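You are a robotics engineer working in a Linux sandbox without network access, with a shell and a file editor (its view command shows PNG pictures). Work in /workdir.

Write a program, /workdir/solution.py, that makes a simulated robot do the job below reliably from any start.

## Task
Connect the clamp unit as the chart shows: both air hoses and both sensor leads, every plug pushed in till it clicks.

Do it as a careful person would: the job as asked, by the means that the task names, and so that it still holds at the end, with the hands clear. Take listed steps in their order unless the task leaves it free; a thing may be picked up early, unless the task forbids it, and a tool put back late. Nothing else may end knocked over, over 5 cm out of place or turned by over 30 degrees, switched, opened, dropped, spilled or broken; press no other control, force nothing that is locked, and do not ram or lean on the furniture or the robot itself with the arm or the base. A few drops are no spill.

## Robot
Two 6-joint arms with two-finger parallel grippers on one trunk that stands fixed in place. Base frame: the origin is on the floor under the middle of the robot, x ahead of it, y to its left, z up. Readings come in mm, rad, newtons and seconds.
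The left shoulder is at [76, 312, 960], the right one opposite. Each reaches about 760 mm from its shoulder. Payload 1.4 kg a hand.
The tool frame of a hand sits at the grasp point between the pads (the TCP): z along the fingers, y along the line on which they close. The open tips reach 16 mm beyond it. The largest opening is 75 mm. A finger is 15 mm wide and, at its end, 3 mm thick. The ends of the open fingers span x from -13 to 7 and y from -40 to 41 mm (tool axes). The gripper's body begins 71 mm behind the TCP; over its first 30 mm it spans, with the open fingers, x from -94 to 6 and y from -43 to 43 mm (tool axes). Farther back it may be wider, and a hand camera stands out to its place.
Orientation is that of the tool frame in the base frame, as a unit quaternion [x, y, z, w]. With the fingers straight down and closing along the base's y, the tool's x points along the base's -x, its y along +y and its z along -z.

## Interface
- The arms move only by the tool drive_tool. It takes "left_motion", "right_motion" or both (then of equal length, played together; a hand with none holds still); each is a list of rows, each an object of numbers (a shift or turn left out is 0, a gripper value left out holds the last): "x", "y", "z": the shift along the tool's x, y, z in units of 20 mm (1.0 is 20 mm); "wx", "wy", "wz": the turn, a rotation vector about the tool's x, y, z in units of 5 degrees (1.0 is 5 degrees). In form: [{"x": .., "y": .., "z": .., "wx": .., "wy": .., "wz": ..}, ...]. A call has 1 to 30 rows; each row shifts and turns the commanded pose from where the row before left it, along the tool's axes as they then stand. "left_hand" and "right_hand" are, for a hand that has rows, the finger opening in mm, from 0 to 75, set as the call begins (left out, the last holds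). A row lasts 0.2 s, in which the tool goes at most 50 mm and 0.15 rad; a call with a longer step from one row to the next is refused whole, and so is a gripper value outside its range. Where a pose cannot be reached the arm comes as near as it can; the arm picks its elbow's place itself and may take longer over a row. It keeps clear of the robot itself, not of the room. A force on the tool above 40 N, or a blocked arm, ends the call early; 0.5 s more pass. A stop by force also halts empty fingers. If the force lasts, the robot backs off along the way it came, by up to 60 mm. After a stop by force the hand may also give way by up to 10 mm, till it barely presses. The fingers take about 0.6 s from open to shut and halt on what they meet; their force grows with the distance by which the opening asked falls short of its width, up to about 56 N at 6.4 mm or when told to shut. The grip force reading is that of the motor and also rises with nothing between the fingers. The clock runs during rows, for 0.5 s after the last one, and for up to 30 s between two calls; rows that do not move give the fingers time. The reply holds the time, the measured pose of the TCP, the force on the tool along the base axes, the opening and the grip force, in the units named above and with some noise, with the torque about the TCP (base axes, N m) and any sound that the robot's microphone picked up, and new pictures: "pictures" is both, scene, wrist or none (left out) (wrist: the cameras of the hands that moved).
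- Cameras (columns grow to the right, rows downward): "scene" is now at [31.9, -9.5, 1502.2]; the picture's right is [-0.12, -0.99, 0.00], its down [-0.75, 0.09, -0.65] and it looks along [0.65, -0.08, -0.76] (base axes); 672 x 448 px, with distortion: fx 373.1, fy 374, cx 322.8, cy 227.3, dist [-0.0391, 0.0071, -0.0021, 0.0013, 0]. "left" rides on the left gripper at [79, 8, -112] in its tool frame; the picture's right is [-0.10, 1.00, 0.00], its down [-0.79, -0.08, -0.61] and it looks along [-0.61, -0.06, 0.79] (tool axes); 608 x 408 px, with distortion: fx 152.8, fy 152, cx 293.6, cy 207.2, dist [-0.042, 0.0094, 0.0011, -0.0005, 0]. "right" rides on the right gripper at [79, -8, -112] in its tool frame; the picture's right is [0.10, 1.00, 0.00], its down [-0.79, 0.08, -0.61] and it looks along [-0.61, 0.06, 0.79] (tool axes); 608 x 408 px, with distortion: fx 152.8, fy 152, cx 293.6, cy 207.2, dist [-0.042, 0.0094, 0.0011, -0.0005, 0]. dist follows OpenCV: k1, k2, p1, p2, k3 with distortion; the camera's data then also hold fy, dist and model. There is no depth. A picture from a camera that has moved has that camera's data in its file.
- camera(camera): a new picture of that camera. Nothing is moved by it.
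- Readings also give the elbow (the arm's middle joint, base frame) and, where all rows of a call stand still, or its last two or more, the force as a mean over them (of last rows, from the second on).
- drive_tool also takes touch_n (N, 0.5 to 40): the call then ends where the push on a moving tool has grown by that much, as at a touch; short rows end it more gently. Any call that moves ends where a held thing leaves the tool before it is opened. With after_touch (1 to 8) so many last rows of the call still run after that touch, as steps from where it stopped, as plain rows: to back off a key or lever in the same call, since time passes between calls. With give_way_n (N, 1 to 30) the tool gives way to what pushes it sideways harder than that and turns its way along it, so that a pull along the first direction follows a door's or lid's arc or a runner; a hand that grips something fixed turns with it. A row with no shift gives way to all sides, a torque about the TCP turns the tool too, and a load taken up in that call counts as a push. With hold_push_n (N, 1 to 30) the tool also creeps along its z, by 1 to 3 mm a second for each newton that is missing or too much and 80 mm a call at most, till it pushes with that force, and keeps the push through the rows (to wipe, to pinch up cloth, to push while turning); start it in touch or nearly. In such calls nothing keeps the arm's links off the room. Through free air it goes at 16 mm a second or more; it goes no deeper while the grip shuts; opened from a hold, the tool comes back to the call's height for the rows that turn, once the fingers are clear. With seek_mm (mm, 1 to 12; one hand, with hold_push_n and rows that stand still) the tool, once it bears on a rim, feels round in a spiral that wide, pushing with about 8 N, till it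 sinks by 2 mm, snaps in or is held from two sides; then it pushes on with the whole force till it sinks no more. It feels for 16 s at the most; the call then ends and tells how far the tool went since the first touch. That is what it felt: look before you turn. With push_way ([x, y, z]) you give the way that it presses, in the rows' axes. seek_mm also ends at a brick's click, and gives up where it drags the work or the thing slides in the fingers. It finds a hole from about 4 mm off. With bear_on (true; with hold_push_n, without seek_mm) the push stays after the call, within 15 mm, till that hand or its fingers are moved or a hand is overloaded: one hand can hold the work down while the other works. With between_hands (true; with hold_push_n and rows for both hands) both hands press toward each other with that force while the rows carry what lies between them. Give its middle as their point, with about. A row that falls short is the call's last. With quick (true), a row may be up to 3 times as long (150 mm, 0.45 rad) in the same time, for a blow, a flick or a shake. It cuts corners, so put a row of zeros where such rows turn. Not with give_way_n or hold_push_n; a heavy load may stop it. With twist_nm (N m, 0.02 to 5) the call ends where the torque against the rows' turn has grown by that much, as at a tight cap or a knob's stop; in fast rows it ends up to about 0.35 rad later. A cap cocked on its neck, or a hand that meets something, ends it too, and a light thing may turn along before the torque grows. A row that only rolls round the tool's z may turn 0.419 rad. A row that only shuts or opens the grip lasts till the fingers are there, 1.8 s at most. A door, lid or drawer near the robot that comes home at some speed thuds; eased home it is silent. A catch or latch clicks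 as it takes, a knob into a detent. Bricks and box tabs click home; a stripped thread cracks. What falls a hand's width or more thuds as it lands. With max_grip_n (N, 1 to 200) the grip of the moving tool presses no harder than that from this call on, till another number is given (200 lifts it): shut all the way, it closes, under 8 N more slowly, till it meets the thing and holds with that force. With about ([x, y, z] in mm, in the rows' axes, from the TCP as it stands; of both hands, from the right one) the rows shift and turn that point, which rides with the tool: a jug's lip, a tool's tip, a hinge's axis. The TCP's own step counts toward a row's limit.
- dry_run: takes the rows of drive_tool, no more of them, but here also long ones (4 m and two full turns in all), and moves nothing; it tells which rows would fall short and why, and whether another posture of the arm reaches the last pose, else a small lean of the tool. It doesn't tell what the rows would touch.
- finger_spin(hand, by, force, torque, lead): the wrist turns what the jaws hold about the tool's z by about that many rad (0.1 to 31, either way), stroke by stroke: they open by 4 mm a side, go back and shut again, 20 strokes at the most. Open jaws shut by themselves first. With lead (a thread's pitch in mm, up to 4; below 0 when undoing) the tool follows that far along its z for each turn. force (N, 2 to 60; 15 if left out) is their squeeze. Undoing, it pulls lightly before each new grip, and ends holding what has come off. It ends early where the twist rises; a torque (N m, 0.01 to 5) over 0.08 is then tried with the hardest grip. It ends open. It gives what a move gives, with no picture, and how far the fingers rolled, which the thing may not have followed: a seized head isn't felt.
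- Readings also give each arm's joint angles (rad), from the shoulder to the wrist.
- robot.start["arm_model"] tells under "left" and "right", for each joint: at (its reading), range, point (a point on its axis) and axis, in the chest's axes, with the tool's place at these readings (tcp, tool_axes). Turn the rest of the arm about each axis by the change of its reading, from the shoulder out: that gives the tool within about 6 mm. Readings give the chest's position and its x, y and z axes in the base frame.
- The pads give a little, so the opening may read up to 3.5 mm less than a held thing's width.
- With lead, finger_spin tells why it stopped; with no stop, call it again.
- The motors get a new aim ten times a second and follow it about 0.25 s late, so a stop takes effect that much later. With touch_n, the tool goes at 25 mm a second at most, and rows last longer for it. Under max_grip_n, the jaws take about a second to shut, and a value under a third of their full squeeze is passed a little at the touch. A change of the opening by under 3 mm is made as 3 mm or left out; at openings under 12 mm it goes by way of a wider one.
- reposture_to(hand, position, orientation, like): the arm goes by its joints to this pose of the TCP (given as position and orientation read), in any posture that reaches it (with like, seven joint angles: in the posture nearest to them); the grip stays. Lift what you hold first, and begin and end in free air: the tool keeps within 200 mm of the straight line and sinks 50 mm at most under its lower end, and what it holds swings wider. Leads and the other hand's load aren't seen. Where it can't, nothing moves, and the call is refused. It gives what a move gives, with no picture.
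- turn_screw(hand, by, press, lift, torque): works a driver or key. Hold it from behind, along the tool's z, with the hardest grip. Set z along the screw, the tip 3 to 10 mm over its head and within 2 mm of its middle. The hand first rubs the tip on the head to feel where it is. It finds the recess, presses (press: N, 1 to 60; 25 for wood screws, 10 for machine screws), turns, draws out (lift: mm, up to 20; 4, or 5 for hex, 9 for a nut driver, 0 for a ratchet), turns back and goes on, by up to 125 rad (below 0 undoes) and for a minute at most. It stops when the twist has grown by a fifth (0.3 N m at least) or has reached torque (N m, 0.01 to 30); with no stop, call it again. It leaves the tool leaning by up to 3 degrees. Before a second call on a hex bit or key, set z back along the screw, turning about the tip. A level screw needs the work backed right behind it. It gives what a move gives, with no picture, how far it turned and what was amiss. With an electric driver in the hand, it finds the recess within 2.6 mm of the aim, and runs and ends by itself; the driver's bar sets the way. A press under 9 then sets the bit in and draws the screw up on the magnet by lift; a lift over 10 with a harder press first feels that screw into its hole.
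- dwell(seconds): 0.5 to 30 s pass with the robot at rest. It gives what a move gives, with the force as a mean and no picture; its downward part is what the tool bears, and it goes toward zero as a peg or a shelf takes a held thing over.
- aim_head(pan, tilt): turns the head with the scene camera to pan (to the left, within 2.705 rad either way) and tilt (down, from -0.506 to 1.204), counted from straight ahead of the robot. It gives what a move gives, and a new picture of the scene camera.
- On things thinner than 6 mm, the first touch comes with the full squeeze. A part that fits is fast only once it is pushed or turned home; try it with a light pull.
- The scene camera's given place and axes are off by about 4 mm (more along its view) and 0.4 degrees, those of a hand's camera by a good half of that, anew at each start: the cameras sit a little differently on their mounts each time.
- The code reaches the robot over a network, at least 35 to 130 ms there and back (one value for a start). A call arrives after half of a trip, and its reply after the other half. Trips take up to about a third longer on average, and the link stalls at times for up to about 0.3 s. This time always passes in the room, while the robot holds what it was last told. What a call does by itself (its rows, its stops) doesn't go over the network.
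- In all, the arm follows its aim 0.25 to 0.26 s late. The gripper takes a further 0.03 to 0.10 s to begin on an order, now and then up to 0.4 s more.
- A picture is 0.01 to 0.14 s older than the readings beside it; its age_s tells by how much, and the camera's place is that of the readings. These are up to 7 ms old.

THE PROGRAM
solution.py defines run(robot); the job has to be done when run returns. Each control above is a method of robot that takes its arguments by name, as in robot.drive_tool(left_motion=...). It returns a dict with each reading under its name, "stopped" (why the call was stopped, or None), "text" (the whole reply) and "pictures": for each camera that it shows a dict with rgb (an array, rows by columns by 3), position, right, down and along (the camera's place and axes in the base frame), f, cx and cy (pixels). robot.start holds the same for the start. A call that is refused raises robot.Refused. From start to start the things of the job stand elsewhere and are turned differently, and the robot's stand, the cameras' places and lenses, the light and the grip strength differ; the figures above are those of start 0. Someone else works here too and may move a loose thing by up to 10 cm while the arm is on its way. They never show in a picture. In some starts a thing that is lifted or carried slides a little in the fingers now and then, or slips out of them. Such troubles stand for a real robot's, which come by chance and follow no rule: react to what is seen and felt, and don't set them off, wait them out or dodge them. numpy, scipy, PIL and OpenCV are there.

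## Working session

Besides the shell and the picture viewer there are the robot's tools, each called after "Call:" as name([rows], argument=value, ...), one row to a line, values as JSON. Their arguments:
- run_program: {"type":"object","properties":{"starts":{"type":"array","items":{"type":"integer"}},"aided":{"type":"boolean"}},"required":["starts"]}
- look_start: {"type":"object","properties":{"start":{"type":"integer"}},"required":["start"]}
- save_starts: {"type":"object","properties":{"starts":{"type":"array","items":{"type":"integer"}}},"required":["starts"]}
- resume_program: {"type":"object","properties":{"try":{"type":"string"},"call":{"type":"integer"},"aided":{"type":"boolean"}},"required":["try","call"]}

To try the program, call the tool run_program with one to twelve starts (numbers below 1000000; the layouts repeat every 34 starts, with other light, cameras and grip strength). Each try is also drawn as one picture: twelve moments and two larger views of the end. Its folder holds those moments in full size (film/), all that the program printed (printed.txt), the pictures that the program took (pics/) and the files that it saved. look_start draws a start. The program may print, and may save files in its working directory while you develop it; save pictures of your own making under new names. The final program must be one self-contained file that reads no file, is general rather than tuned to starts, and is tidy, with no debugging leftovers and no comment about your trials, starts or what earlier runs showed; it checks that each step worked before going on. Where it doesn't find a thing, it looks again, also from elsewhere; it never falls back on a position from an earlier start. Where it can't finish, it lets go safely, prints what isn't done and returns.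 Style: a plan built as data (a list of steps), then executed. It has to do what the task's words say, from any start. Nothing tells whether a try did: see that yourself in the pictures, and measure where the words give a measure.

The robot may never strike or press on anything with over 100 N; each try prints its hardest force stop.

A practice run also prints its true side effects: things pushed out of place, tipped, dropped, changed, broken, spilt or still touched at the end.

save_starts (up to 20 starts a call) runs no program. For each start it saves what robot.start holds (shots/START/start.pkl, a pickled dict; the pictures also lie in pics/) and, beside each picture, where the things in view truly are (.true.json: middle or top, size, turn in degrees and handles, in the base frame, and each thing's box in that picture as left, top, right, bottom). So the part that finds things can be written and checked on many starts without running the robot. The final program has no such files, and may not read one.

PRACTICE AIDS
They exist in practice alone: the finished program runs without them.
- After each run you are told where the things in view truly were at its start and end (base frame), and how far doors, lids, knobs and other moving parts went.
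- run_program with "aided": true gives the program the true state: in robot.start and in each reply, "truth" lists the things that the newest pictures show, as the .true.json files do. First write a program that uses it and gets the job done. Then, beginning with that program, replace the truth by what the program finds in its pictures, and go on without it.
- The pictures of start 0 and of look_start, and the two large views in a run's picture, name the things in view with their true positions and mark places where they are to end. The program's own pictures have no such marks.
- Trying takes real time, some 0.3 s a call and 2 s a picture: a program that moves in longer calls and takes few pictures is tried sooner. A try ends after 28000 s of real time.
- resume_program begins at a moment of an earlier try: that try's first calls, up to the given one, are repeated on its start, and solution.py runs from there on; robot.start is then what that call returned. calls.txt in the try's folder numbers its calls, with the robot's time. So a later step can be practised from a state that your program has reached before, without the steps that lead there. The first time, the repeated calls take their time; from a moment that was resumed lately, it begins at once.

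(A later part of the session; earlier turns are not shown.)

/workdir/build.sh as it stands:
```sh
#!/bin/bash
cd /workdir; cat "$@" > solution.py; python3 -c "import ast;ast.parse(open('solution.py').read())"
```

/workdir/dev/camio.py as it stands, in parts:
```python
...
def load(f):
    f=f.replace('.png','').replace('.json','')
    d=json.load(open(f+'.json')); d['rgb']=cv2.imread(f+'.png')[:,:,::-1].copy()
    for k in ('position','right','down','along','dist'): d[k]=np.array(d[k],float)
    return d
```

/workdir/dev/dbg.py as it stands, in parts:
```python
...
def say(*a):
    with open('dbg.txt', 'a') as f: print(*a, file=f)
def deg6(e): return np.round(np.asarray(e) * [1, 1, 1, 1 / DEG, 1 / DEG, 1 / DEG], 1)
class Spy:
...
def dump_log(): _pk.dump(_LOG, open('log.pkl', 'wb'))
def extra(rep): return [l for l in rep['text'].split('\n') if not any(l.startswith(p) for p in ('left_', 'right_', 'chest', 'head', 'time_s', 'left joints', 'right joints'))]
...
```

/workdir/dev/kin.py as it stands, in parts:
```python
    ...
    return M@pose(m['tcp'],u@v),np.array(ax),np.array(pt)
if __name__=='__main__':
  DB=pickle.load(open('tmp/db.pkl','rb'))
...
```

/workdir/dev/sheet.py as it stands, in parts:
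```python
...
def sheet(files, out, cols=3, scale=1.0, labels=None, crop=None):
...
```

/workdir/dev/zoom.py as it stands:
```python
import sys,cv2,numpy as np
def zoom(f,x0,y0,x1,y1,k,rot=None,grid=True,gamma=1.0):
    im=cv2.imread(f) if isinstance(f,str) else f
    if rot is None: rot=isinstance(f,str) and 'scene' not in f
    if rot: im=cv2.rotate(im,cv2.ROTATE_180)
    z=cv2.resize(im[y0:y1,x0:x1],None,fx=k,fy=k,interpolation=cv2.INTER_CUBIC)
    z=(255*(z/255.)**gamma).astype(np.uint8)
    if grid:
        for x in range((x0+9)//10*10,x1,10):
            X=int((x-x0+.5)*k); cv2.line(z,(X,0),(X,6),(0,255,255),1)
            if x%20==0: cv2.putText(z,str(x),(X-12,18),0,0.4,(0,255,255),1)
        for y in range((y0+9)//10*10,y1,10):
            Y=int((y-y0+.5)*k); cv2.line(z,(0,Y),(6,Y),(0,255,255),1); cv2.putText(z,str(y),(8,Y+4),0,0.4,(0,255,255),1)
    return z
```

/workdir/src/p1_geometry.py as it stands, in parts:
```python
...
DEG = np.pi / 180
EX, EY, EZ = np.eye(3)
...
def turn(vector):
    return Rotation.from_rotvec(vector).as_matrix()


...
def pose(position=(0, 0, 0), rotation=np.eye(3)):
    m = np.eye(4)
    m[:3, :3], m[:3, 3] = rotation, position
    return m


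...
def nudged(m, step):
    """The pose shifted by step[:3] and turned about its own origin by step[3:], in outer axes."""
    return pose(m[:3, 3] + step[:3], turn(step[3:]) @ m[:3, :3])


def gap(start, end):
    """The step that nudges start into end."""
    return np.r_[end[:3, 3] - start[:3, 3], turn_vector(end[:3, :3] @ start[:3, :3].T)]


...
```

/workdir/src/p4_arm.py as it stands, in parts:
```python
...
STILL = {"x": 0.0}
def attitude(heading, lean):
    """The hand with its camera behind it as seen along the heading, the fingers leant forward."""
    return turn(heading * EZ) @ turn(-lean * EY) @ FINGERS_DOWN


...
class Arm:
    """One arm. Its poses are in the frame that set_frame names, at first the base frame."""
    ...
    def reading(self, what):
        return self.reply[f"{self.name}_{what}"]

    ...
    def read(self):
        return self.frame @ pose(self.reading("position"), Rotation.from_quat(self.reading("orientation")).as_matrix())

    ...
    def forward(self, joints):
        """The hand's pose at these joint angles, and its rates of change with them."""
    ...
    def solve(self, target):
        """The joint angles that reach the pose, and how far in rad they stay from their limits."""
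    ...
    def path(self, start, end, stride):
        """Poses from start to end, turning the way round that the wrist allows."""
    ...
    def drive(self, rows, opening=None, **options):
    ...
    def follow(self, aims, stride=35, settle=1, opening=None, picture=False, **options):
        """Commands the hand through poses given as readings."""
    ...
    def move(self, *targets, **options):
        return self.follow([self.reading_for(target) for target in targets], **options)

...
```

View /workdir/tmp/a.png

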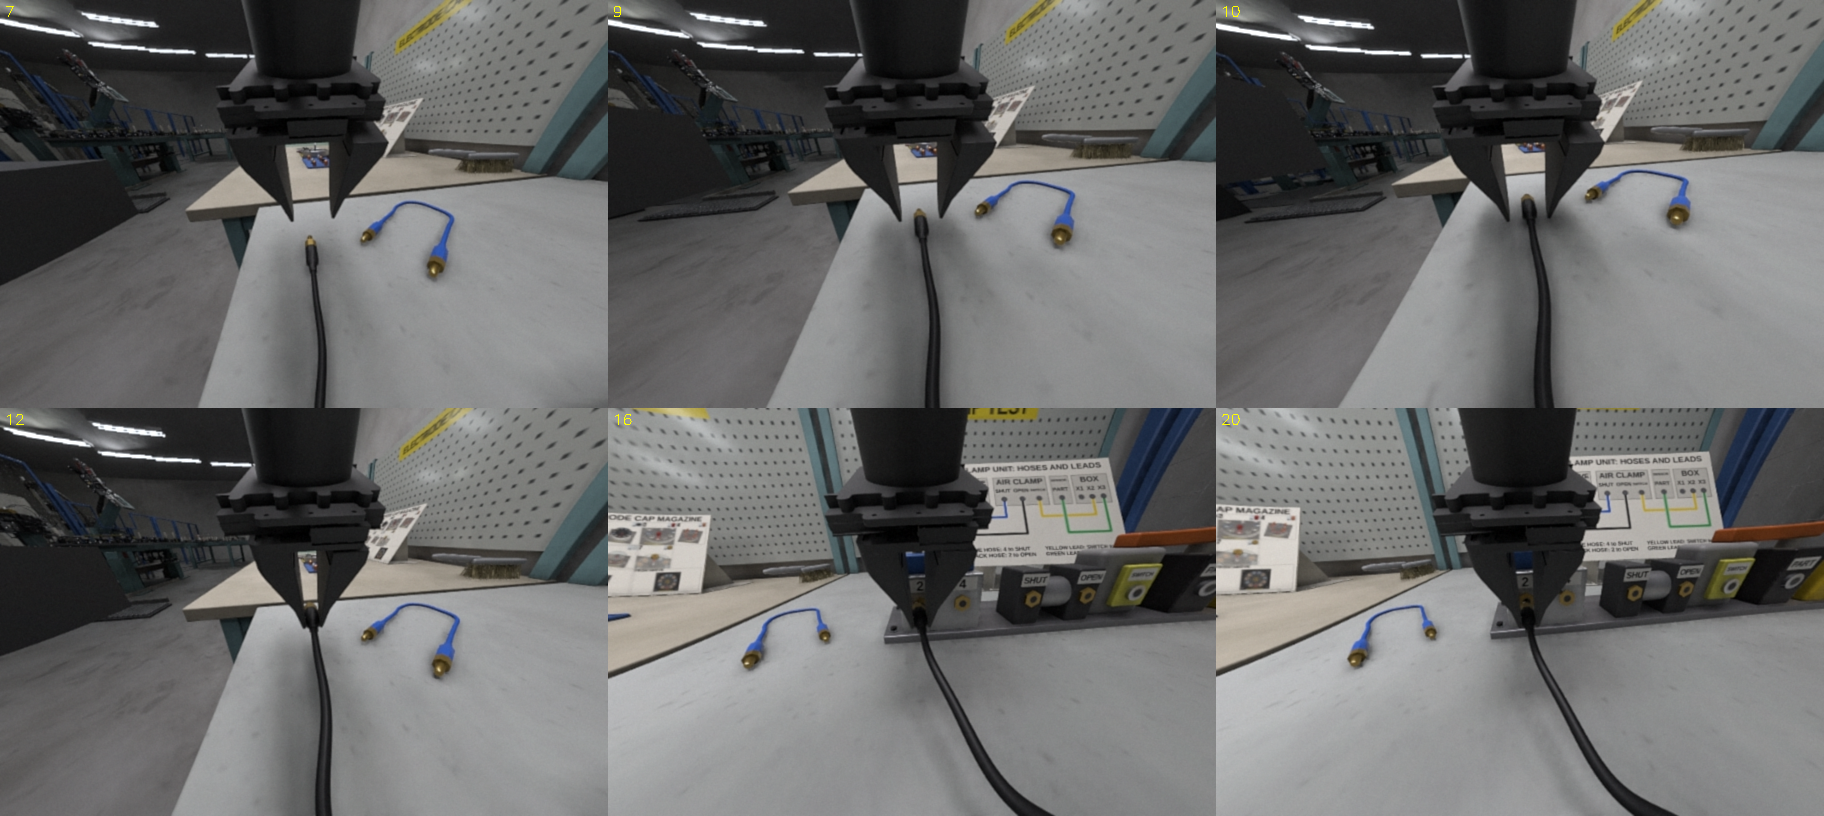

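View /workdir/tmp/b.png

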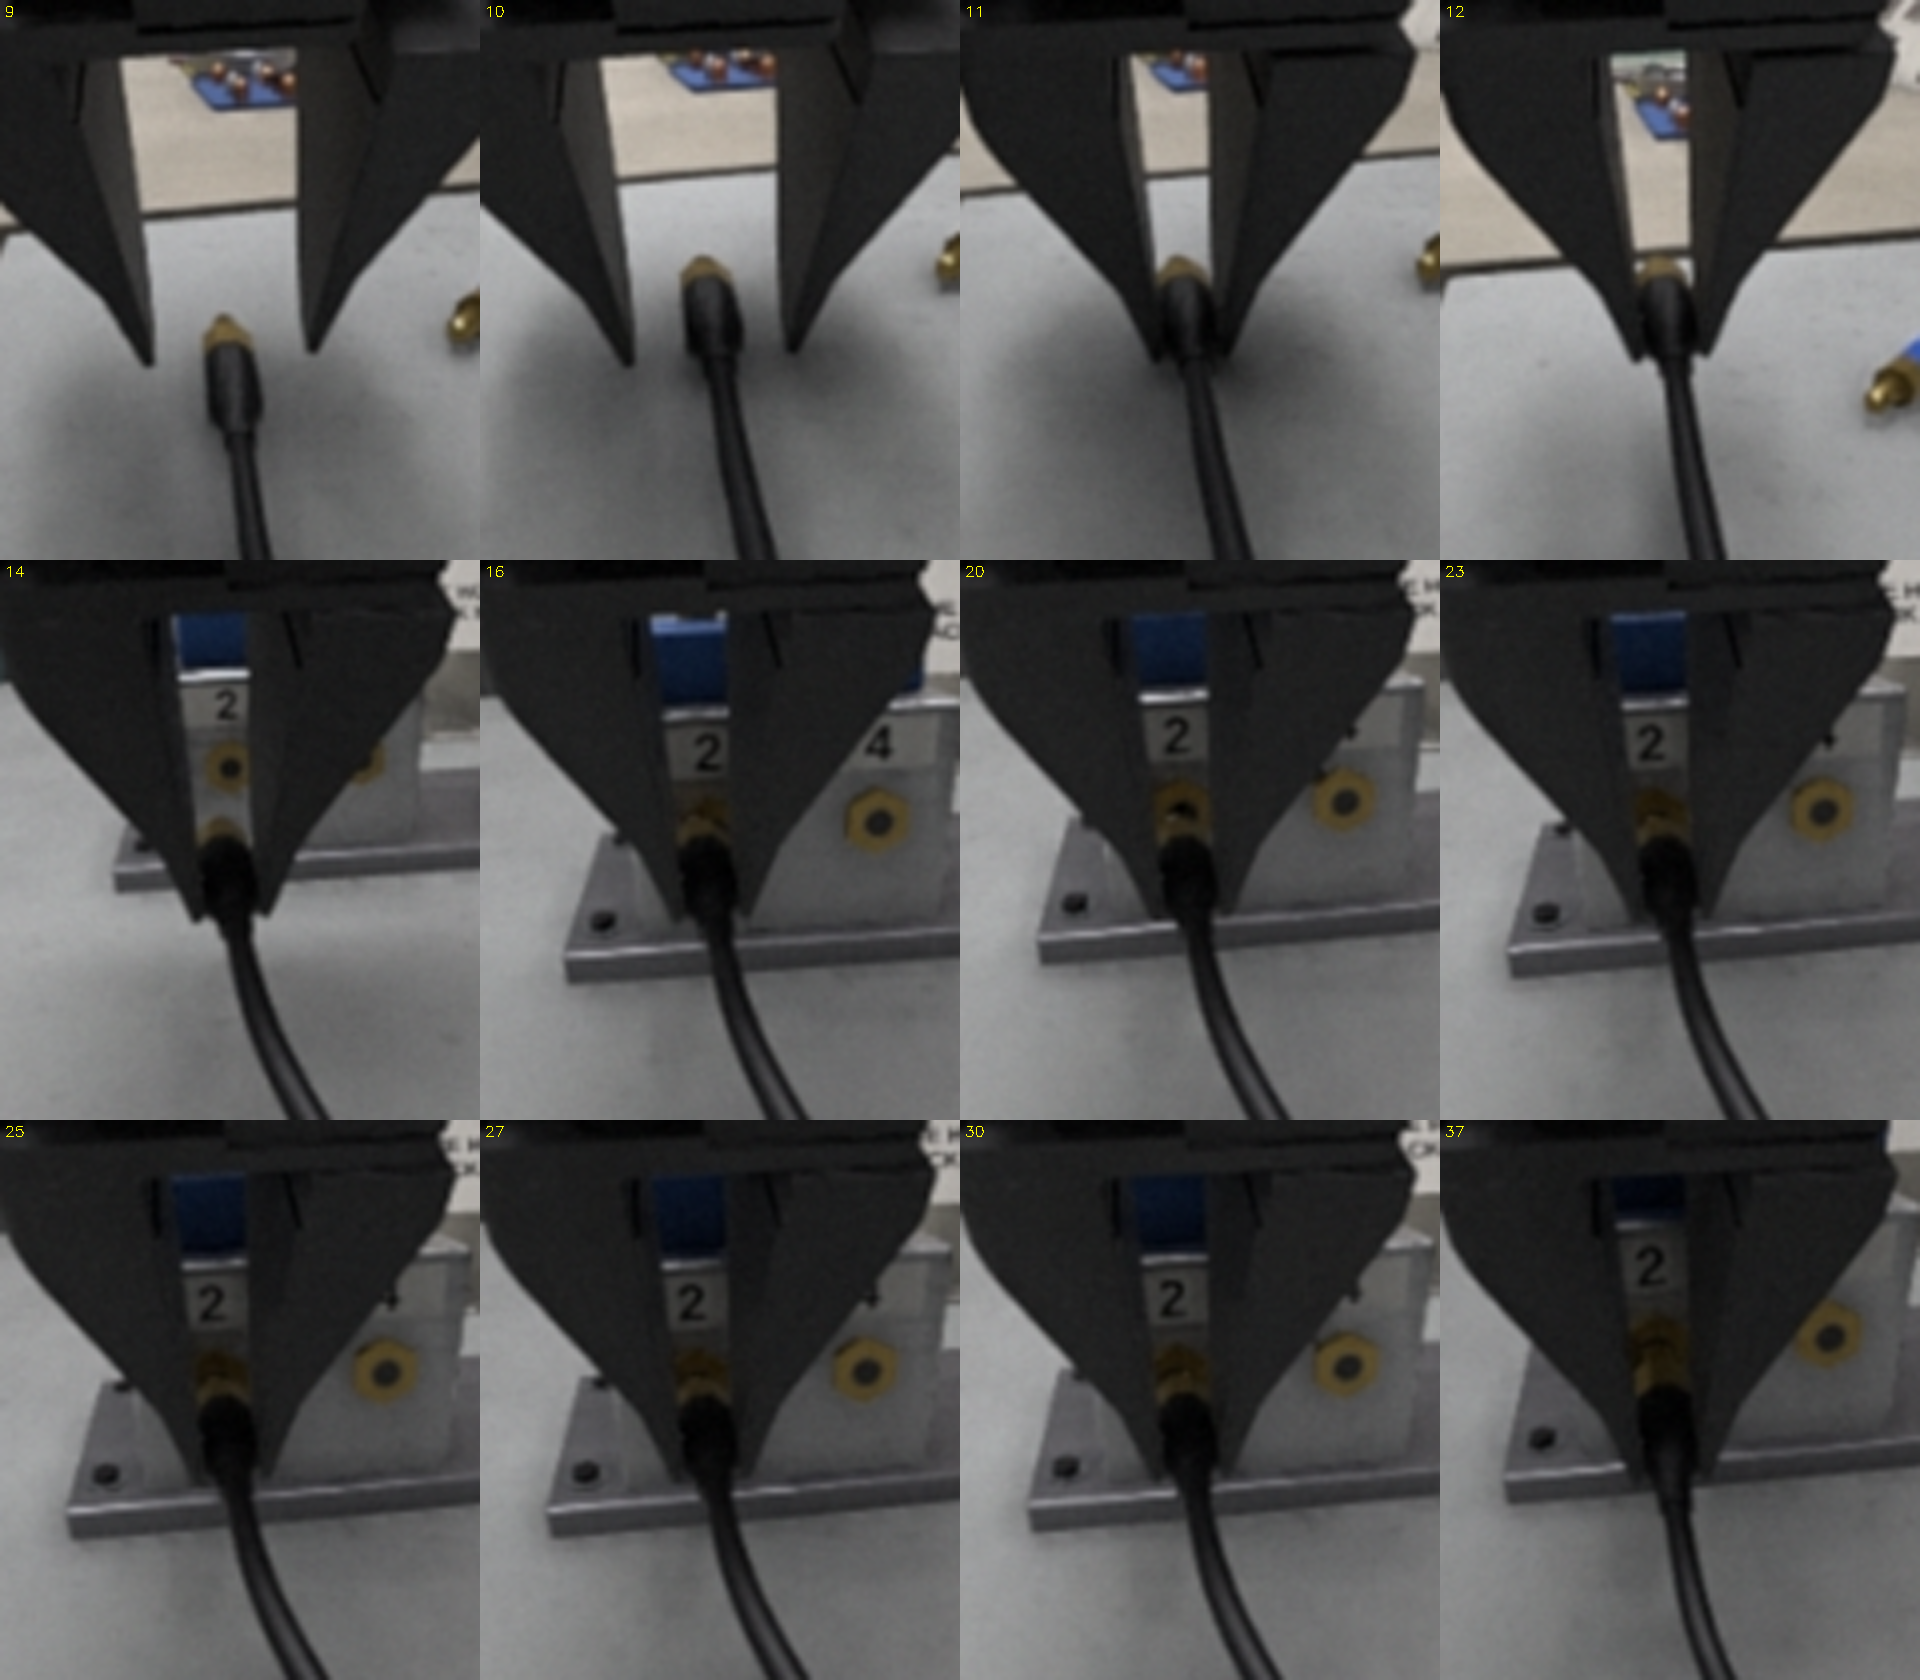

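```bash
cd /workdir && cat shots/5/pics/000_scene.true.json | python3 -c "
import json,sys
d=json.load(sys.stdin)
for t in (d if isinstance(d,list) else d.get('things',d)): print(t)
"; tail -30 runs/006_start5/printed.txt; python3 -c "
import pickle
L=pickle.load(open('runs/006_start5/log.pkl','rb'))
print(L[20][2]['text']); print(L[20][2].keys()); print(L[20][2]['truth'])
"
```

```text
{'name': 'blue air hose', 'centre': [553.0, 425.0, 744.0], 'corners': [[517.0, 354.0, 747.0], [604.0, 419.0, 743.0], [572.0, 475.0, 743.0], [474.0, 416.0, 747.0]], 'top_z': 747.0, 'box': [128, 187, 172, 230]}
{'name': 'blue hose plug', 'centre': [452.0, 401.0, 747.0], 'size': [15.0, 15.0, 57.0], 'yaw': -55.0, 'tilt': 90, 'foot_top_z': [737.0, 757.0], 'box': [142, 228, 155, 247]}
{'name': 'blue hose plug', 'centre': [495.0, 339.0, 747.0], 'size': [15.0, 15.0, 57.0], 'yaw': -55.0, 'tilt': 90, 'foot_top_z': [737.0, 757.0], 'box': [171, 212, 183, 230]}
{'name': 'black air hose', 'centre': [344.0, 190.0, 744.0], 'corners': [[329.0, 28.0, 747.0], [359.0, 353.0, 747.0], [359.0, 353.0, 747.0], [329.0, 28.0, 747.0]], 'top_z': 747.0, 'box': [161, 271, 302, 281]}
{'name': 'black hose plug', 'centre': [362.0, 379.0, 747.0], 'size': [15.0, 15.0, 57.0], 'yaw': -5.0, 'tilt': 90, 'foot_top_z': [737.0, 757.0], 'box': [137, 268, 162, 275]}
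{'name': 'black hose plug', 'centre': [327.0, 2.0, 747.0], 'size': [15.0, 15.0, 57.0], 'yaw': -5.0, 'tilt': 90, 'foot_top_z': [737.0, 757.0], 'box': [302, 277, 327, 284]}
{'name': 'yellow sensor lead', 'centre': [318.0, -306.0, 744.0], 'corners': [[315.0, -469.0, 747.0], [315.0, -469.0, 747.0], [321.0, -143.0, 747.0], [321.0, -143.0, 747.0]], 'top_z': 747.0, 'box': [381, 275, 522, 282]}
{'name': 'yellow sensor plug', 'centre': [322.0, -116.0, 747.0], 'size': [15.0, 15.0, 57.0], 'yaw': -1.0, 'tilt': 90, 'foot_top_z': [737.0, 757.0], 'box': [355, 277, 381, 284]}
{'name': 'yellow sensor plug', 'centre': [314.0, -495.0, 747.0], 'size': [15.0, 15.0, 57.0], 'yaw': -1.0, 'tilt': 90, 'foot_top_z': [737.0, 757.0], 'box': [521, 272, 546, 279]}
{'name': 'green sensor lead', 'centre': [631.0, -476.0, 744.0], 'corners': [[565.0, -521.0, 747.0], [682.0, -491.0, 742.0], [677.0, -450.0, 742.0], [557.0, -445.0, 747.0]], 'top_z': 747.0, 'box': [470, 153, 511, 190]}
{'name': 'green sensor plug', 'centre': [530.0, -448.0, 747.0], 'size': [15.0, 15.0, 57.0], 'yaw': -84.0, 'tilt': 90, 'foot_top_z': [737.0, 757.0], 'box': [482, 189, 493, 209]}
{'name': 'green sensor plug', 'centre': [538.0, -524.0, 747.0], 'size': [15.0, 15.0, 57.0], 'yaw': -84.0, 'tilt': 90, 'foot_top_z': [737.0, 757.0], 'box': [510, 186, 521, 206]}
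time_s: 39.4
left_position: [421.6, 195.0, 801.4]
left_orientation: [0.007, 0.971, -0.002, 0.239]
left_contact_force: [-6.3, 0.4, 5.1]
left_wrist_torque: [0.01, -0.23, 0.07]
left_width: 12.6
left_gripper_force: 51.8
left_joint angles: [0.312, 0.387, 0.0, 2.157, 0.134, 1.709, 0.267]
left_elbow: [174.1, 263.2, 1204.0]
right_position: [227.8, -470.3, 1000.5]
right_orientation: [0.004, 1.0, -0.001, -0.004]
right_contact_force: [-0.3, 0.3, 1.1]
right_wrist_torque: [0.01, 0.03, 0.0]
right_width: 75.0
right_gripper_force: 0.0
right_joint angles: [-0.674, 0.005, 0.0, 1.74, 1.401, 1.578, -0.665]
right_elbow: [77.2, -313.0, 1223.9]
left joints allow a turn about the tool's z of: [2.443, -1.745]
chest position: [-0.1, -0.2, 960.1]
chest axes: [[1.0, 0.0, 0.0002], [0.0, 1.0, 0.0], [-0.0002, 0.0, 1.0]]
head pan, tilt: [0.0, 1.0]
dict_keys(['stopped', 'text', 'time_s', 'left_position', 'left_orientation', 'left_contact_force', 'left_wrist_torque', 'left_width', 'left_gripper_force', 'left_joint angles', 'left_elbow', 'right_position', 'right_orientation', 'right_contact_force', 'right_wrist_torque', 'right_width', 'right_gripper_force', 'right_joint angles', 'right_elbow', "left joints allow a turn about the tool's z of", 'chest position', 'chest axes', 'head pan, tilt', 'truth'])
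[{'name': 'blue air hose', 'centre': [553.0, 425.0, 744.0], 'corners': [[517.0, 354.0, 747.0], [604.0, 419.0, 743.0], [572.0, 475.0, 743.0], [474.0, 416.0, 747.0]], 'top_z': 747.0}, {'name': 'blue hose plug', 'centre': [452.0, 401.0, 747.0], 'size': [15.0, 15.0, 57.0], 'yaw': -55.0, 'tilt': 90, 'foot_top_z': [737.0, 757.0]}, {'name': 'blue hose plug', 'centre': [495.0, 339.0, 747.0], 'size': [15.0, 15.0, 57.0], 'yaw': -55.0, 'tilt': 90, 'foot_top_z': [737.0, 757.0]}, {'name': 'black air hose', 'centre': [311.0, 101.0, 761.0], 'corners': [[284.0, -46.0, 747.0], [412.0, 195.0, 790.0], [369.0, 189.0, 785.0], [284.0, -46.0, 747.0]], 'top_z': 790.0}, {'name': 'black hose plug', 'centre': [438.0, 195.0, 790.0], 'size': [15.0, 15.0, 57.0], 'yaw': -91.0, 'tilt': 89, 'foot_top_z': [780.0, 800.0]}, {'name': 'black hose plug', 'centre': [288.0, -72.0, 747.0], 'size': [15.0, 15.0, 57.0], 'yaw': 10.0, 'tilt': 90, 'foot_top_z': [739.0, 756.0]}, {'name': 'yellow sensor lead', 'centre': [318.0, -306.0, 744.0], 'corners': [[315.0, -469.0, 747.0], [315.0, -469.0, 747.0], [321.0, -143.0, 747.0], [321.0, -143.0, 747.0]], 'top_z': 747.0}, {'name': 'yellow sensor plug', 'centre': [322.0, -116.0, 747.0], 'size': [15.0, 15.0, 57.0], 'yaw': -1.0, 'tilt': 90, 'foot_top_z': [737.0, 757.0]}, {'name': 'yellow sensor plug', 'centre': [314.0, -495.0, 747.0], 'size': [15.0, 15.0, 57.0], 'yaw': -1.0, 'tilt': 90, 'foot_top_z': [737.0, 757.0]}, {'name': 'green sensor lead', 'centre': [631.0, -476.0, 744.0], 'corners': [[565.0, -521.0, 747.0], [682.0, -491.0, 742.0], [677.0, -450.0, 742.0], [557.0, -445.0, 747.0]], 'top_z': 747.0}, {'name': 'green sensor plug', 'centre': [530.0, -448.0, 747.0], 'size': [15.0, 15.0, 57.0], 'yaw': -84.0, 'tilt': 90, 'foot_top_z': [737.0, 757.0]}, {'name': 'green sensor plug',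 'centre': [538.0, -524.0, 747.0], 'size': [15.0, 15.0, 57.0], 'yaw': -84.0, 'tilt': 90, 'foot_top_z': [737.0, 757.0]}]
```

View /workdir/runs/006_start5/film.png

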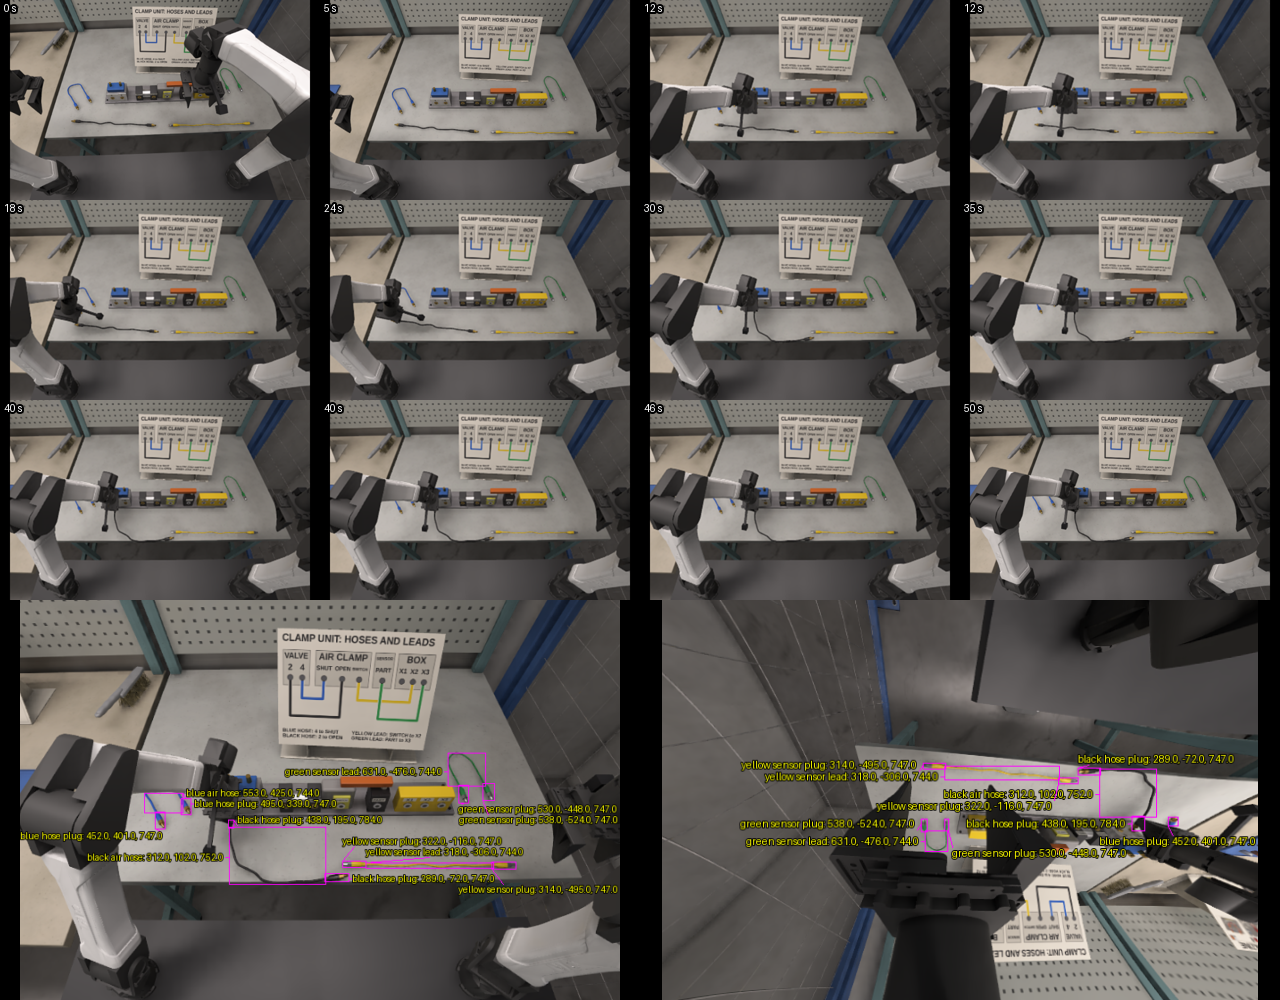

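```bash
cd /workdir && cat > dev/x2.py <<'E'
def run(robot):
    robot = Spy(robot)
    try:
        say(robot.start.keys())
        try: say(len(_pk.load(open('/workdir/shots/5/start.pkl','rb'))))
        except Exception as e: say('no read', e)
        def rep(r, tag):
            say(tag, r['time_s'], r['left_position'], r['left_orientation'], r['left_contact_force'], r.get('left_mean force'), r['left_width'], extra(r))
            say('   ', [(t['centre'], t['yaw'], t['tilt']) for t in robot.truth if t['name'] == 'black hose plug'])
        R = Rotation.from_quat(robot.start['left_orientation']).as_matrix()
        L = 28 * DEG
        way = attitude(0, L).T @ EX
        rep(robot.drive_tool(left_motion=[STILL], pictures='wrist'), 'start')
        rep(robot.drive_tool(left_motion=[STILL] * 10, hold_push_n=20, seek_mm=5, push_way=list(map(float, way)), pictures='wrist'), 'seek')
        rep(robot.drive_tool(left_motion=[STILL] * 3, pictures='wrist'), 'still')
        rep(robot.drive_tool(left_motion=[dict(zip('xyz', map(float, -way * 0.15)))] * 6, pictures='wrist'), 'pull')
        rep(robot.drive_tool(left_motion=[dict(zip('xyz', map(float, -way * 0.15)))] * 4, pictures='wrist'), 'pull')
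    finally: dump_log()
E
./build.sh src/p1_geometry.py src/p2_unit.py src/p4_arm.py dev/dbg.py dev/x2.py
```

```text
(no output)
```

Call:
resume_program(try="006_start5", call=16, aided=true)

```text
start 5: the program ran to its end; ended at 47 s after 5 calls; force stops 0; side effects: cu black a is still touched; picture: runs/007_start5/film.png
truly, at the start (base frame, mm): blue air hose middle [553.0, 425.0, 744.0]; blue hose plug middle [452.0, 401.0, 747.0], turned -55.0 degrees; blue hose plug middle [495.0, 339.0, 747.0], turned -55.0 degrees; black air hose middle [344.0, 190.0, 744.0]; black hose plug middle [362.0, 379.0, 747.0], turned -5.0 degrees; black hose plug middle [327.0, 2.0, 747.0], turned -5.0 degrees; yellow sensor lead middle [318.0, -306.0, 744.0]; yellow sensor plug middle [322.0, -116.0, 747.0], turned -1.0 degrees; yellow sensor plug middle [314.0, -495.0, 747.0], turned -1.0 degrees; green sensor lead middle [631.0, -476.0, 744.0]; green sensor plug middle [530.0, -448.0, 747.0], turned -84.0 degrees; green sensor plug middle [538.0, -524.0, 747.0], turned -84.0 degrees
truly, at the end (base frame, mm): blue air hose middle [553.0, 425.0, 744.0]; blue hose plug middle [452.0, 401.0, 747.0], turned -55.0 degrees; blue hose plug middle [495.0, 339.0, 747.0], turned -55.0 degrees; black air hose middle [315.0, 101.0, 771.0]; black hose plug middle [442.0, 195.0, 794.0], turned -113.0 degrees; black hose plug middle [287.0, -72.0, 747.0], turned 7.0 degrees; yellow sensor lead middle [318.0, -306.0, 744.0]; yellow sensor plug middle [322.0, -116.0, 747.0], turned -1.0 degrees; yellow sensor plug middle [314.0, -495.0, 747.0], turned -1.0 degrees; green sensor lead middle [631.0, -476.0, 744.0]; green sensor plug middle [530.0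, -448.0, 747.0], turned -84.0 degrees; green sensor plug middle [538.0, -524.0, 747.0], turned -84.0 degrees
```

```bash
cd /workdir && cat runs/007_start5/dbg.txt; ls runs/007_start5/pics; cat runs/007_start5/calls.txt | tail -6
```

```text
dict_keys(['stopped', 'text', 'time_s', 'left_position', 'left_orientation', 'left_contact_force', 'left_wrist_torque', 'left_width', 'left_gripper_force', 'left_joint angles', 'left_elbow', 'right_position', 'right_orientation', 'right_contact_force', 'right_wrist_torque', 'right_width', 'right_gripper_force', 'right_joint angles', 'right_elbow', "left joints allow a turn about the tool's z of", 'chest position', 'chest axes', 'head pan, tilt', 'truth', 'pictures', 'arm_model'])
24
start 34.5 [413.0, 194.5, 801.2] [0.008, 0.969, 0.0, 0.248] [0.5, -0.2, -0.6] [0.12, -0.06, -0.78] 12.6 []
    [([431.0, 197.0, 789.0], -88.0, 91), ([289.0, -72.0, 747.0], 11.0, 90)]
seek 42.3 [428.6, 195.9, 806.4] [0.015, 0.987, 0.004, 0.16] [-2.3, -0.9, 3.5] [-8.24, 0.75, 4.44] 12.6 ['the left tool went since the first touch: [6.5, 1.0, 5.2]', 'stopped in row 10 (left hand): it sank and bears again, or is held from two sides; the commanded pose is now the measured one']
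    [([443.0, 195.0, 793.0], -108.0, 83), ([287.0, -72.0, 747.0], 7.0, 90)]
still 43.5 [428.3, 195.9, 806.4] [0.015, 0.987, 0.004, 0.159] [-1.6, -0.6, 1.2] [-2.24, -0.74, 1.45] 12.6 []
    [([443.0, 195.0, 793.0], -108.0, 83), ([287.0, -72.0, 747.0], 7.0, 90)]
pull 45.4 [425.7, 193.6, 806.8] [0.016, 0.983, -0.001, 0.185] [8.2, -1.7, -12.6] None 12.6 []
    [([443.0, 195.0, 792.0], -103.0, 85), ([287.0, -72.0, 747.0], 7.0, 90)]
pull 46.8 [423.6, 193.2, 810.2] [0.015, 0.979, -0.003, 0.205] [13.3, -1.2, -15.7] None 12.6 []
    [([442.0, 195.0, 794.0], -113.0, 80), ([287.0, -72.0, 747.0], 7.0, 90)]
022_left.json
022_left.png
023_left.json
023_left.png
024_left.json
024_left.png
026_left.json
026_left.png
027_left.json
027_left.png
028_left.json
028_left.png
16 33.7 s drive_tool
17 34.5 s drive_tool
18 42.3 s drive_tool
19 43.5 s drive_tool
20 45.4 s drive_tool
21 46.8 s drive_tool
```

```bash
cd /workdir && cat > tmp/v1.py <<'E'
import sys; sys.path.insert(0,'dev')
from zoom import *; from sheet import *
d='runs/007_start5/pics/'
N=(22,23,24,26,27,28)
ims=[zoom(d+f'{n:03d}_left.png',265,150,375,260,5,grid=False,gamma=0.6) for n in N]
sheet(ims,'tmp/b.png',3,1,labels=N)
E
python3 tmp/v1.py; python3 -c "
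import pickle
L=pickle.load(open('runs/007_start5/log.pkl','rb'))
print(L[1][2]['text'])"
```

```text
time_s: 42.3
left_position: [428.6, 195.9, 806.4]
left_orientation: [0.015, 0.987, 0.004, 0.16]
left_contact_force: [-2.3, -0.9, 3.5]
left_mean force: [-8.24, 0.75, 4.44]
left_wrist_torque: [0.02, -0.27, 0.02]
left_width: 12.6
left_gripper_force: 52.1
left_joint angles: [0.288, 0.489, 0.0, 1.93, 0.414, 1.665, 0.243]
left_elbow: [198.1, 259.0, 1193.0]
right_position: [227.7, -470.3, 1000.4]
right_orientation: [0.004, 1.0, -0.001, -0.004]
right_contact_force: [0.1, -0.8, 0.3]
right_mean force: [-0.09, 0.0, 0.03]
right_wrist_torque: [0.01, 0.01, 0.02]
right_width: 75.0
right_gripper_force: 0.0
right_joint angles: [-0.674, 0.005, 0.0, 1.74, 1.401, 1.578, -0.665]
right_elbow: [77.2, -313.2, 1223.8]
left joints allow a turn about the tool's z of: [2.443, -1.745]
the left tool went since the first touch: [6.5, 1.0, 5.2]
chest position: [-0.1, -0.2, 960.1]
chest axes: [[1.0, 0.0, 0.0001], [0.0, 1.0, 0.0], [-0.0001, 0.0, 1.0]]
head pan, tilt: [0.0, 1.0]
stopped in row 10 (left hand): it sank and bears again, or is held from two sides; the commanded pose is now the measured one
```

View /workdir/tmp/b.png

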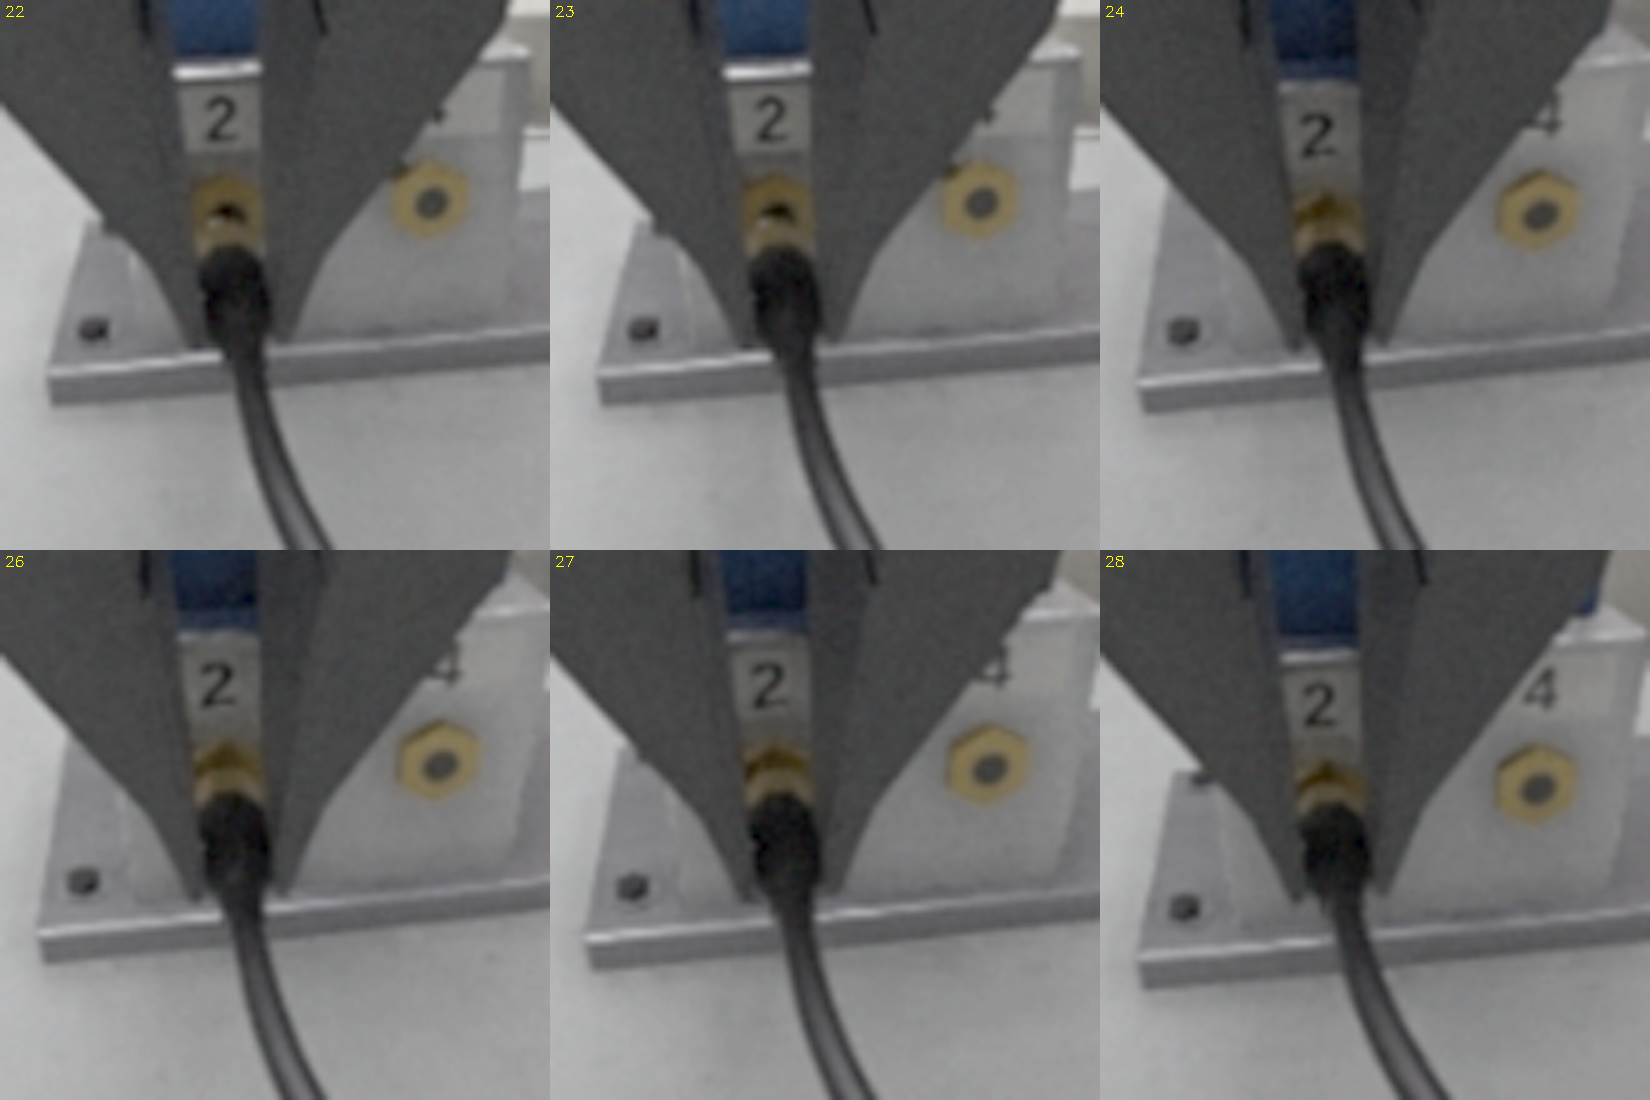

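```bash
cd /workdir && export OMP_NUM_THREADS=1 && cat > dev/stiff.py <<'E'
import pickle,sys,numpy as np
exec(open('src/p1_geometry.py').read()+open('src/p2_unit.py').read()+open('src/p4_arm.py').read())
np.set_printoptions(precision=2, suppress=True, linewidth=200)
class R: pass
def replay(run,start,name):
    r=R(); r.start=pickle.load(open(f'shots/{start}/start.pkl','rb'))
    a=Arm(r,name); L=pickle.load(open(run+'/log.pkl','rb')); cmd=a.read; out=[]
    for i,(n,k,rep) in enumerate(L):
        if n!='drive_tool' or name+'_motion' not in k: continue
        a.reply=rep
        for row in k[name+'_motion']:
            g=lambda s: np.array([row.get(c,0) for c in s])
            cmd=cmd@pose(g('xyz')*20,turn(g(('wx','wy','wz'))*5*DEG))
        if rep['stopped']: cmd=a.read
        q=a.joints; m,J=a.forward(q)
        dq=np.linalg.solve(J,gap(a.read,cmd))
        # iterate
        tgt=nudged(m,gap(a.read,cmd)); qq=q.copy()
        for _ in range(6):
            mm,JJ=a.forward(qq); qq+=np.linalg.solve(JJ,gap(mm,tgt))
        W=np.r_[a.reading('contact_force'),np.array(a.reading('wrist_torque'))*1000]
        out.append((i+1,qq-q,-J.T@W/1000,q))
    return out
if __name__=='__main__':
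    o=replay('runs/006_start5',5,'left')
    for i,dq,tau,q in o: print(i,dq/DEG,tau)
    dq=np.array([x[1] for x in o if x[0]>=10]); tau=np.array([x[2] for x in o if x[0]>=10])
    for j in range(6):
        p=np.polyfit(dq[:,j],tau[:,j],1); print(j,p,np.std(tau[:,j]-np.polyval(p,dq[:,j])))
E
python3 dev/stiff.py
```

```text
1 [-0.   -0.42  0.21 -0.42 -0.49 -0.92] [ 0.    0.08  0.52  0.35 -0.06  0.01]
4 [ 0.31 -0.11  0.49 -1.08  0.92  0.82] [ 0.02 -0.34 -0.95 -0.59 -0.    0.05]
5 [-0.01  0.3  -0.14  0.46  0.75  0.76] [ 0.18 -0.43 -0.8  -0.43 -0.06  0.06]
6 [ 0.03  0.31 -0.15  0.23  0.34  0.79] [ 0.01 -0.1  -0.01  0.05  0.01  0.02]
7 [ 0.19  0.4  -0.33 -0.18  0.29  0.74] [ 0.17  0.36  0.19 -0.02 -0.18  0.06]
8 [0. 0. 0. 0. 0. 0.] [-0.54  0.96  1.18  0.43  0.12 -0.04]
9 [-0.07 -0.1   0.19 -0.3  -0.03 -0.12] [-0.07 -0.49 -0.66 -0.3   0.12  0.04]
10 [-0.2  -0.07 -0.4   1.18 -0.07 -0.25] [ 0.41 -0.51 -0.46 -0.11 -0.19  0.04]
11 [ 0.2  -0.23  0.05  0.33 -0.78 -1.17] [ 0.07 -0.06 -0.63 -0.43 -0.04 -0.  ]
12 [ 0.23  0.13 -0.37  1.54 -0.79 -1.08] [-0.09 -0.15 -0.71 -0.41  0.01  0.01]
13 [ 0.14  0.21 -0.46  1.62 -0.8  -1.14] [-0.07 -0.2  -0.69 -0.37  0.04  0.02]
14 [ 0.12  0.09 -0.12  1.3  -0.78 -0.85] [ 0.08 -0.4  -0.83 -0.43 -0.06 -0.02]
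15 [ 0.14 -0.21  0.18  1.03 -0.96 -0.71] [-0.27  0.19 -0.16 -0.13  0.11 -0.06]
16 [ 0.25 -0.5   0.51  0.69 -0.63 -0.42] [ 0.1  -0.1  -0.11 -0.03 -0.05 -0.03]
17 [ 0.2  -0.37  0.23  0.97 -0.57 -0.48] [ 0.16  0.   -0.55 -0.36 -0.09  0.05]
18 [ 0.16 -0.28  0.2   1.06 -0.57 -0.74] [ 0.14  0.03 -0.16 -0.08 -0.1  -0.03]
19 [ 0.22 -0.34  0.32  0.74 -0.6  -0.81] [ 0.09 -0.25 -0.76 -0.43 -0.05 -0.  ]
20 [ 0.23 -0.11  0.11  0.29 -0.34 -0.78] [ 0.18  1.47 -0.03 -0.33 -0.18  0.03]
21 [ 0.24  0.12  0.11 -0.49 -0.15 -0.74] [-0.45  1.07 -0.94 -0.86  0.07 -0.04]
22 [ 0.11  0.15  0.33 -1.53 -0.23 -0.91] [-0.57  2.02 -0.33 -0.68  0.1  -0.02]
23 [ 0.04  0.23  0.26 -2.14 -0.19 -0.91] [-0.66  2.6  -0.54 -1.03  0.08 -0.  ]
24 [ 0.11  0.36  0.18 -2.72  0.1  -0.94] [-0.63  2.77 -0.69 -1.18  0.09  0.01]
25 [ 0.04  0.31  0.22 -3.41  0.17 -0.96] [-0.79  2.81 -1.06 -1.48  0.12  0.  ]
26 [ 0.    0.02  0.16 -3.74  0.33 -1.07] [-0.46  1.1  -1.64 -1.41  0.08  0.04]
27 [-0.01  0.17 -0.19 -3.86  0.56 -0.92] [-0.6   1.24 -1.75 -1.55  0.17  0.02]
28 [-0.03  0.16 -0.09 -4.61  0.73 -1.  ] [-0.97  0.97 -2.32 -1.92  0.34 -0.01]
29 [-0.09  0.05 -0.14 -5.03  0.88 -1.01] [-1.42  0.71 -2.64 -2.05  0.52 -0.06]
30 [-0.08  0.05 -0.02 -5.85  1.04 -1.07] [-1.08  0.92 -2.37 -1.98  0.39 -0.03]
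0 [111.97  -0.52] 0.4139832728011224
1 [165.38   0.78] 0.7957732976119388
2 [57.48 -0.97] 0.7112699056571974
3 [14.93 -0.54] 0.16847460960511432
4 [12.92  0.1 ] 0.11422064465418803
5 [0.83 0.01] 0.03055111380794383
```

```bash
cd /workdir && cat > dev/x2.py <<'E'
STIFF = np.array([80, 80, 80, 16, 12, 10]) * 1000.0
def pressed(a, hold, force, point):
    q, _ = a.solve(hold); m, J = a.forward(q)
    wrench = np.r_[force, np.cross(point - hold[:3, 3], force)]
    return a.forward(q + J.T @ wrench / STIFF)[0]
def run(robot):
    robot = Spy(robot)
    try:
        s = _pk.load(open('/workdir/shots/5/start.pkl','rb'))
        class R: start = s
        a = Arm(R, 'left'); b = Arm(R, 'right')
        for x in (a, b): x.robot = robot; x.reply = robot.start; x.command = x.read
        def rep(tag):
            r = a.reply
            say(tag, r['time_s'], deg6(gap(hold, a.read)), r['left_contact_force'], r.get('left_mean force'), r['left_wrist_torque'], r['left_width'], extra(r), [(t['centre'], t['yaw'], t['tilt']) for t in robot.truth if t['name'] == 'black hose plug'][0])
        b.move(pose([430, 75, 815], attitude(80 * DEG, 10 * DEG)), picture=True)
        a.command = nudged(a.read, -np.array([5.8, 1.2, 0.2, 0.1*DEG, -0.8*DEG, 0.9*DEG]))
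        c0 = a.command; hold = a.read; off = gap(hold, c0)
        a.follow([nudged(c0, np.r_[8, 0, 0, 0, 0, 0])], stride=3, settle=3); rep('in'); robot.camera(camera='right')
        hold = nudged(hold, np.r_[8, 0, 0, 0, 0, 0])
        for f in (3, 6, 9, 12, 15, 18, 21, 24, 27, 30, 15, 0, -5, -10, -15, 0):
            aim = pressed(a, hold, f * EX, hold[:3, 3] + [40, 0, -8])
            a.follow([nudged(aim, off)], stride=3, settle=3); rep('f %d' % f); robot.camera(camera='right')
            hold = nudged(hold, np.r_[gap(hold, a.read)[0], 0, 0, 0, 0, 0])
        a.drive([STILL] * 4, opening=35, pictures='wrist'); rep('open'); robot.camera(camera='right')
        a.follow([nudged(a.command, np.r_[-30, 0, 60, 0, 0, 0])], picture=True); rep('away'); robot.camera(camera='right')
    finally: dump_log()
E
./build.sh src/p1_geometry.py src/p2_unit.py src/p4_arm.py dev/dbg.py dev/x2.py
```

```text
(no output)
```

Call:
resume_program(try="006_start5", call=16, aided=true)

```text
start 5: the program ran to its end; ended at 96 s after 42 calls; force stops 0; side effects: cu black a on the floor; cu black b on the floor; picture: runs/008_start5/film.png
truly, at the start (base frame, mm): blue air hose middle [553.0, 425.0, 744.0]; blue hose plug middle [452.0, 401.0, 747.0], turned -55.0 degrees; blue hose plug middle [495.0, 339.0, 747.0], turned -55.0 degrees; black air hose middle [344.0, 190.0, 744.0]; black hose plug middle [362.0, 379.0, 747.0], turned -5.0 degrees; black hose plug middle [327.0, 2.0, 747.0], turned -5.0 degrees; yellow sensor lead middle [318.0, -306.0, 744.0]; yellow sensor plug middle [322.0, -116.0, 747.0], turned -1.0 degrees; yellow sensor plug middle [314.0, -495.0, 747.0], turned -1.0 degrees; green sensor lead middle [631.0, -476.0, 744.0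]; green sensor plug middle [530.0, -448.0, 747.0], turned -84.0 degrees; green sensor plug middle [538.0, -524.0, 747.0], turned -84.0 degrees
truly, at the end (base frame, mm): blue air hose middle [553.0, 425.0, 744.0]; blue hose plug middle [452.0, 401.0, 747.0], turned -55.0 degrees; blue hose plug middle [495.0, 339.0, 747.0], turned -55.0 degrees; yellow sensor lead middle [318.0, -306.0, 744.0]; yellow sensor plug middle [322.0, -116.0, 747.0], turned -1.0 degrees; yellow sensor plug middle [314.0, -495.0, 747.0], turned -1.0 degrees; green sensor lead middle [631.0, -476.0, 744.0]; green sensor plug middle [530.0, -448.0, 747.0], turned -84.0 degrees; green sensor plug middle [538.0, -524.0, 747.0], turned -84.0 degrees; connection chart middle [754.0, -135.0, 903.0], turned -94.0 degrees
```

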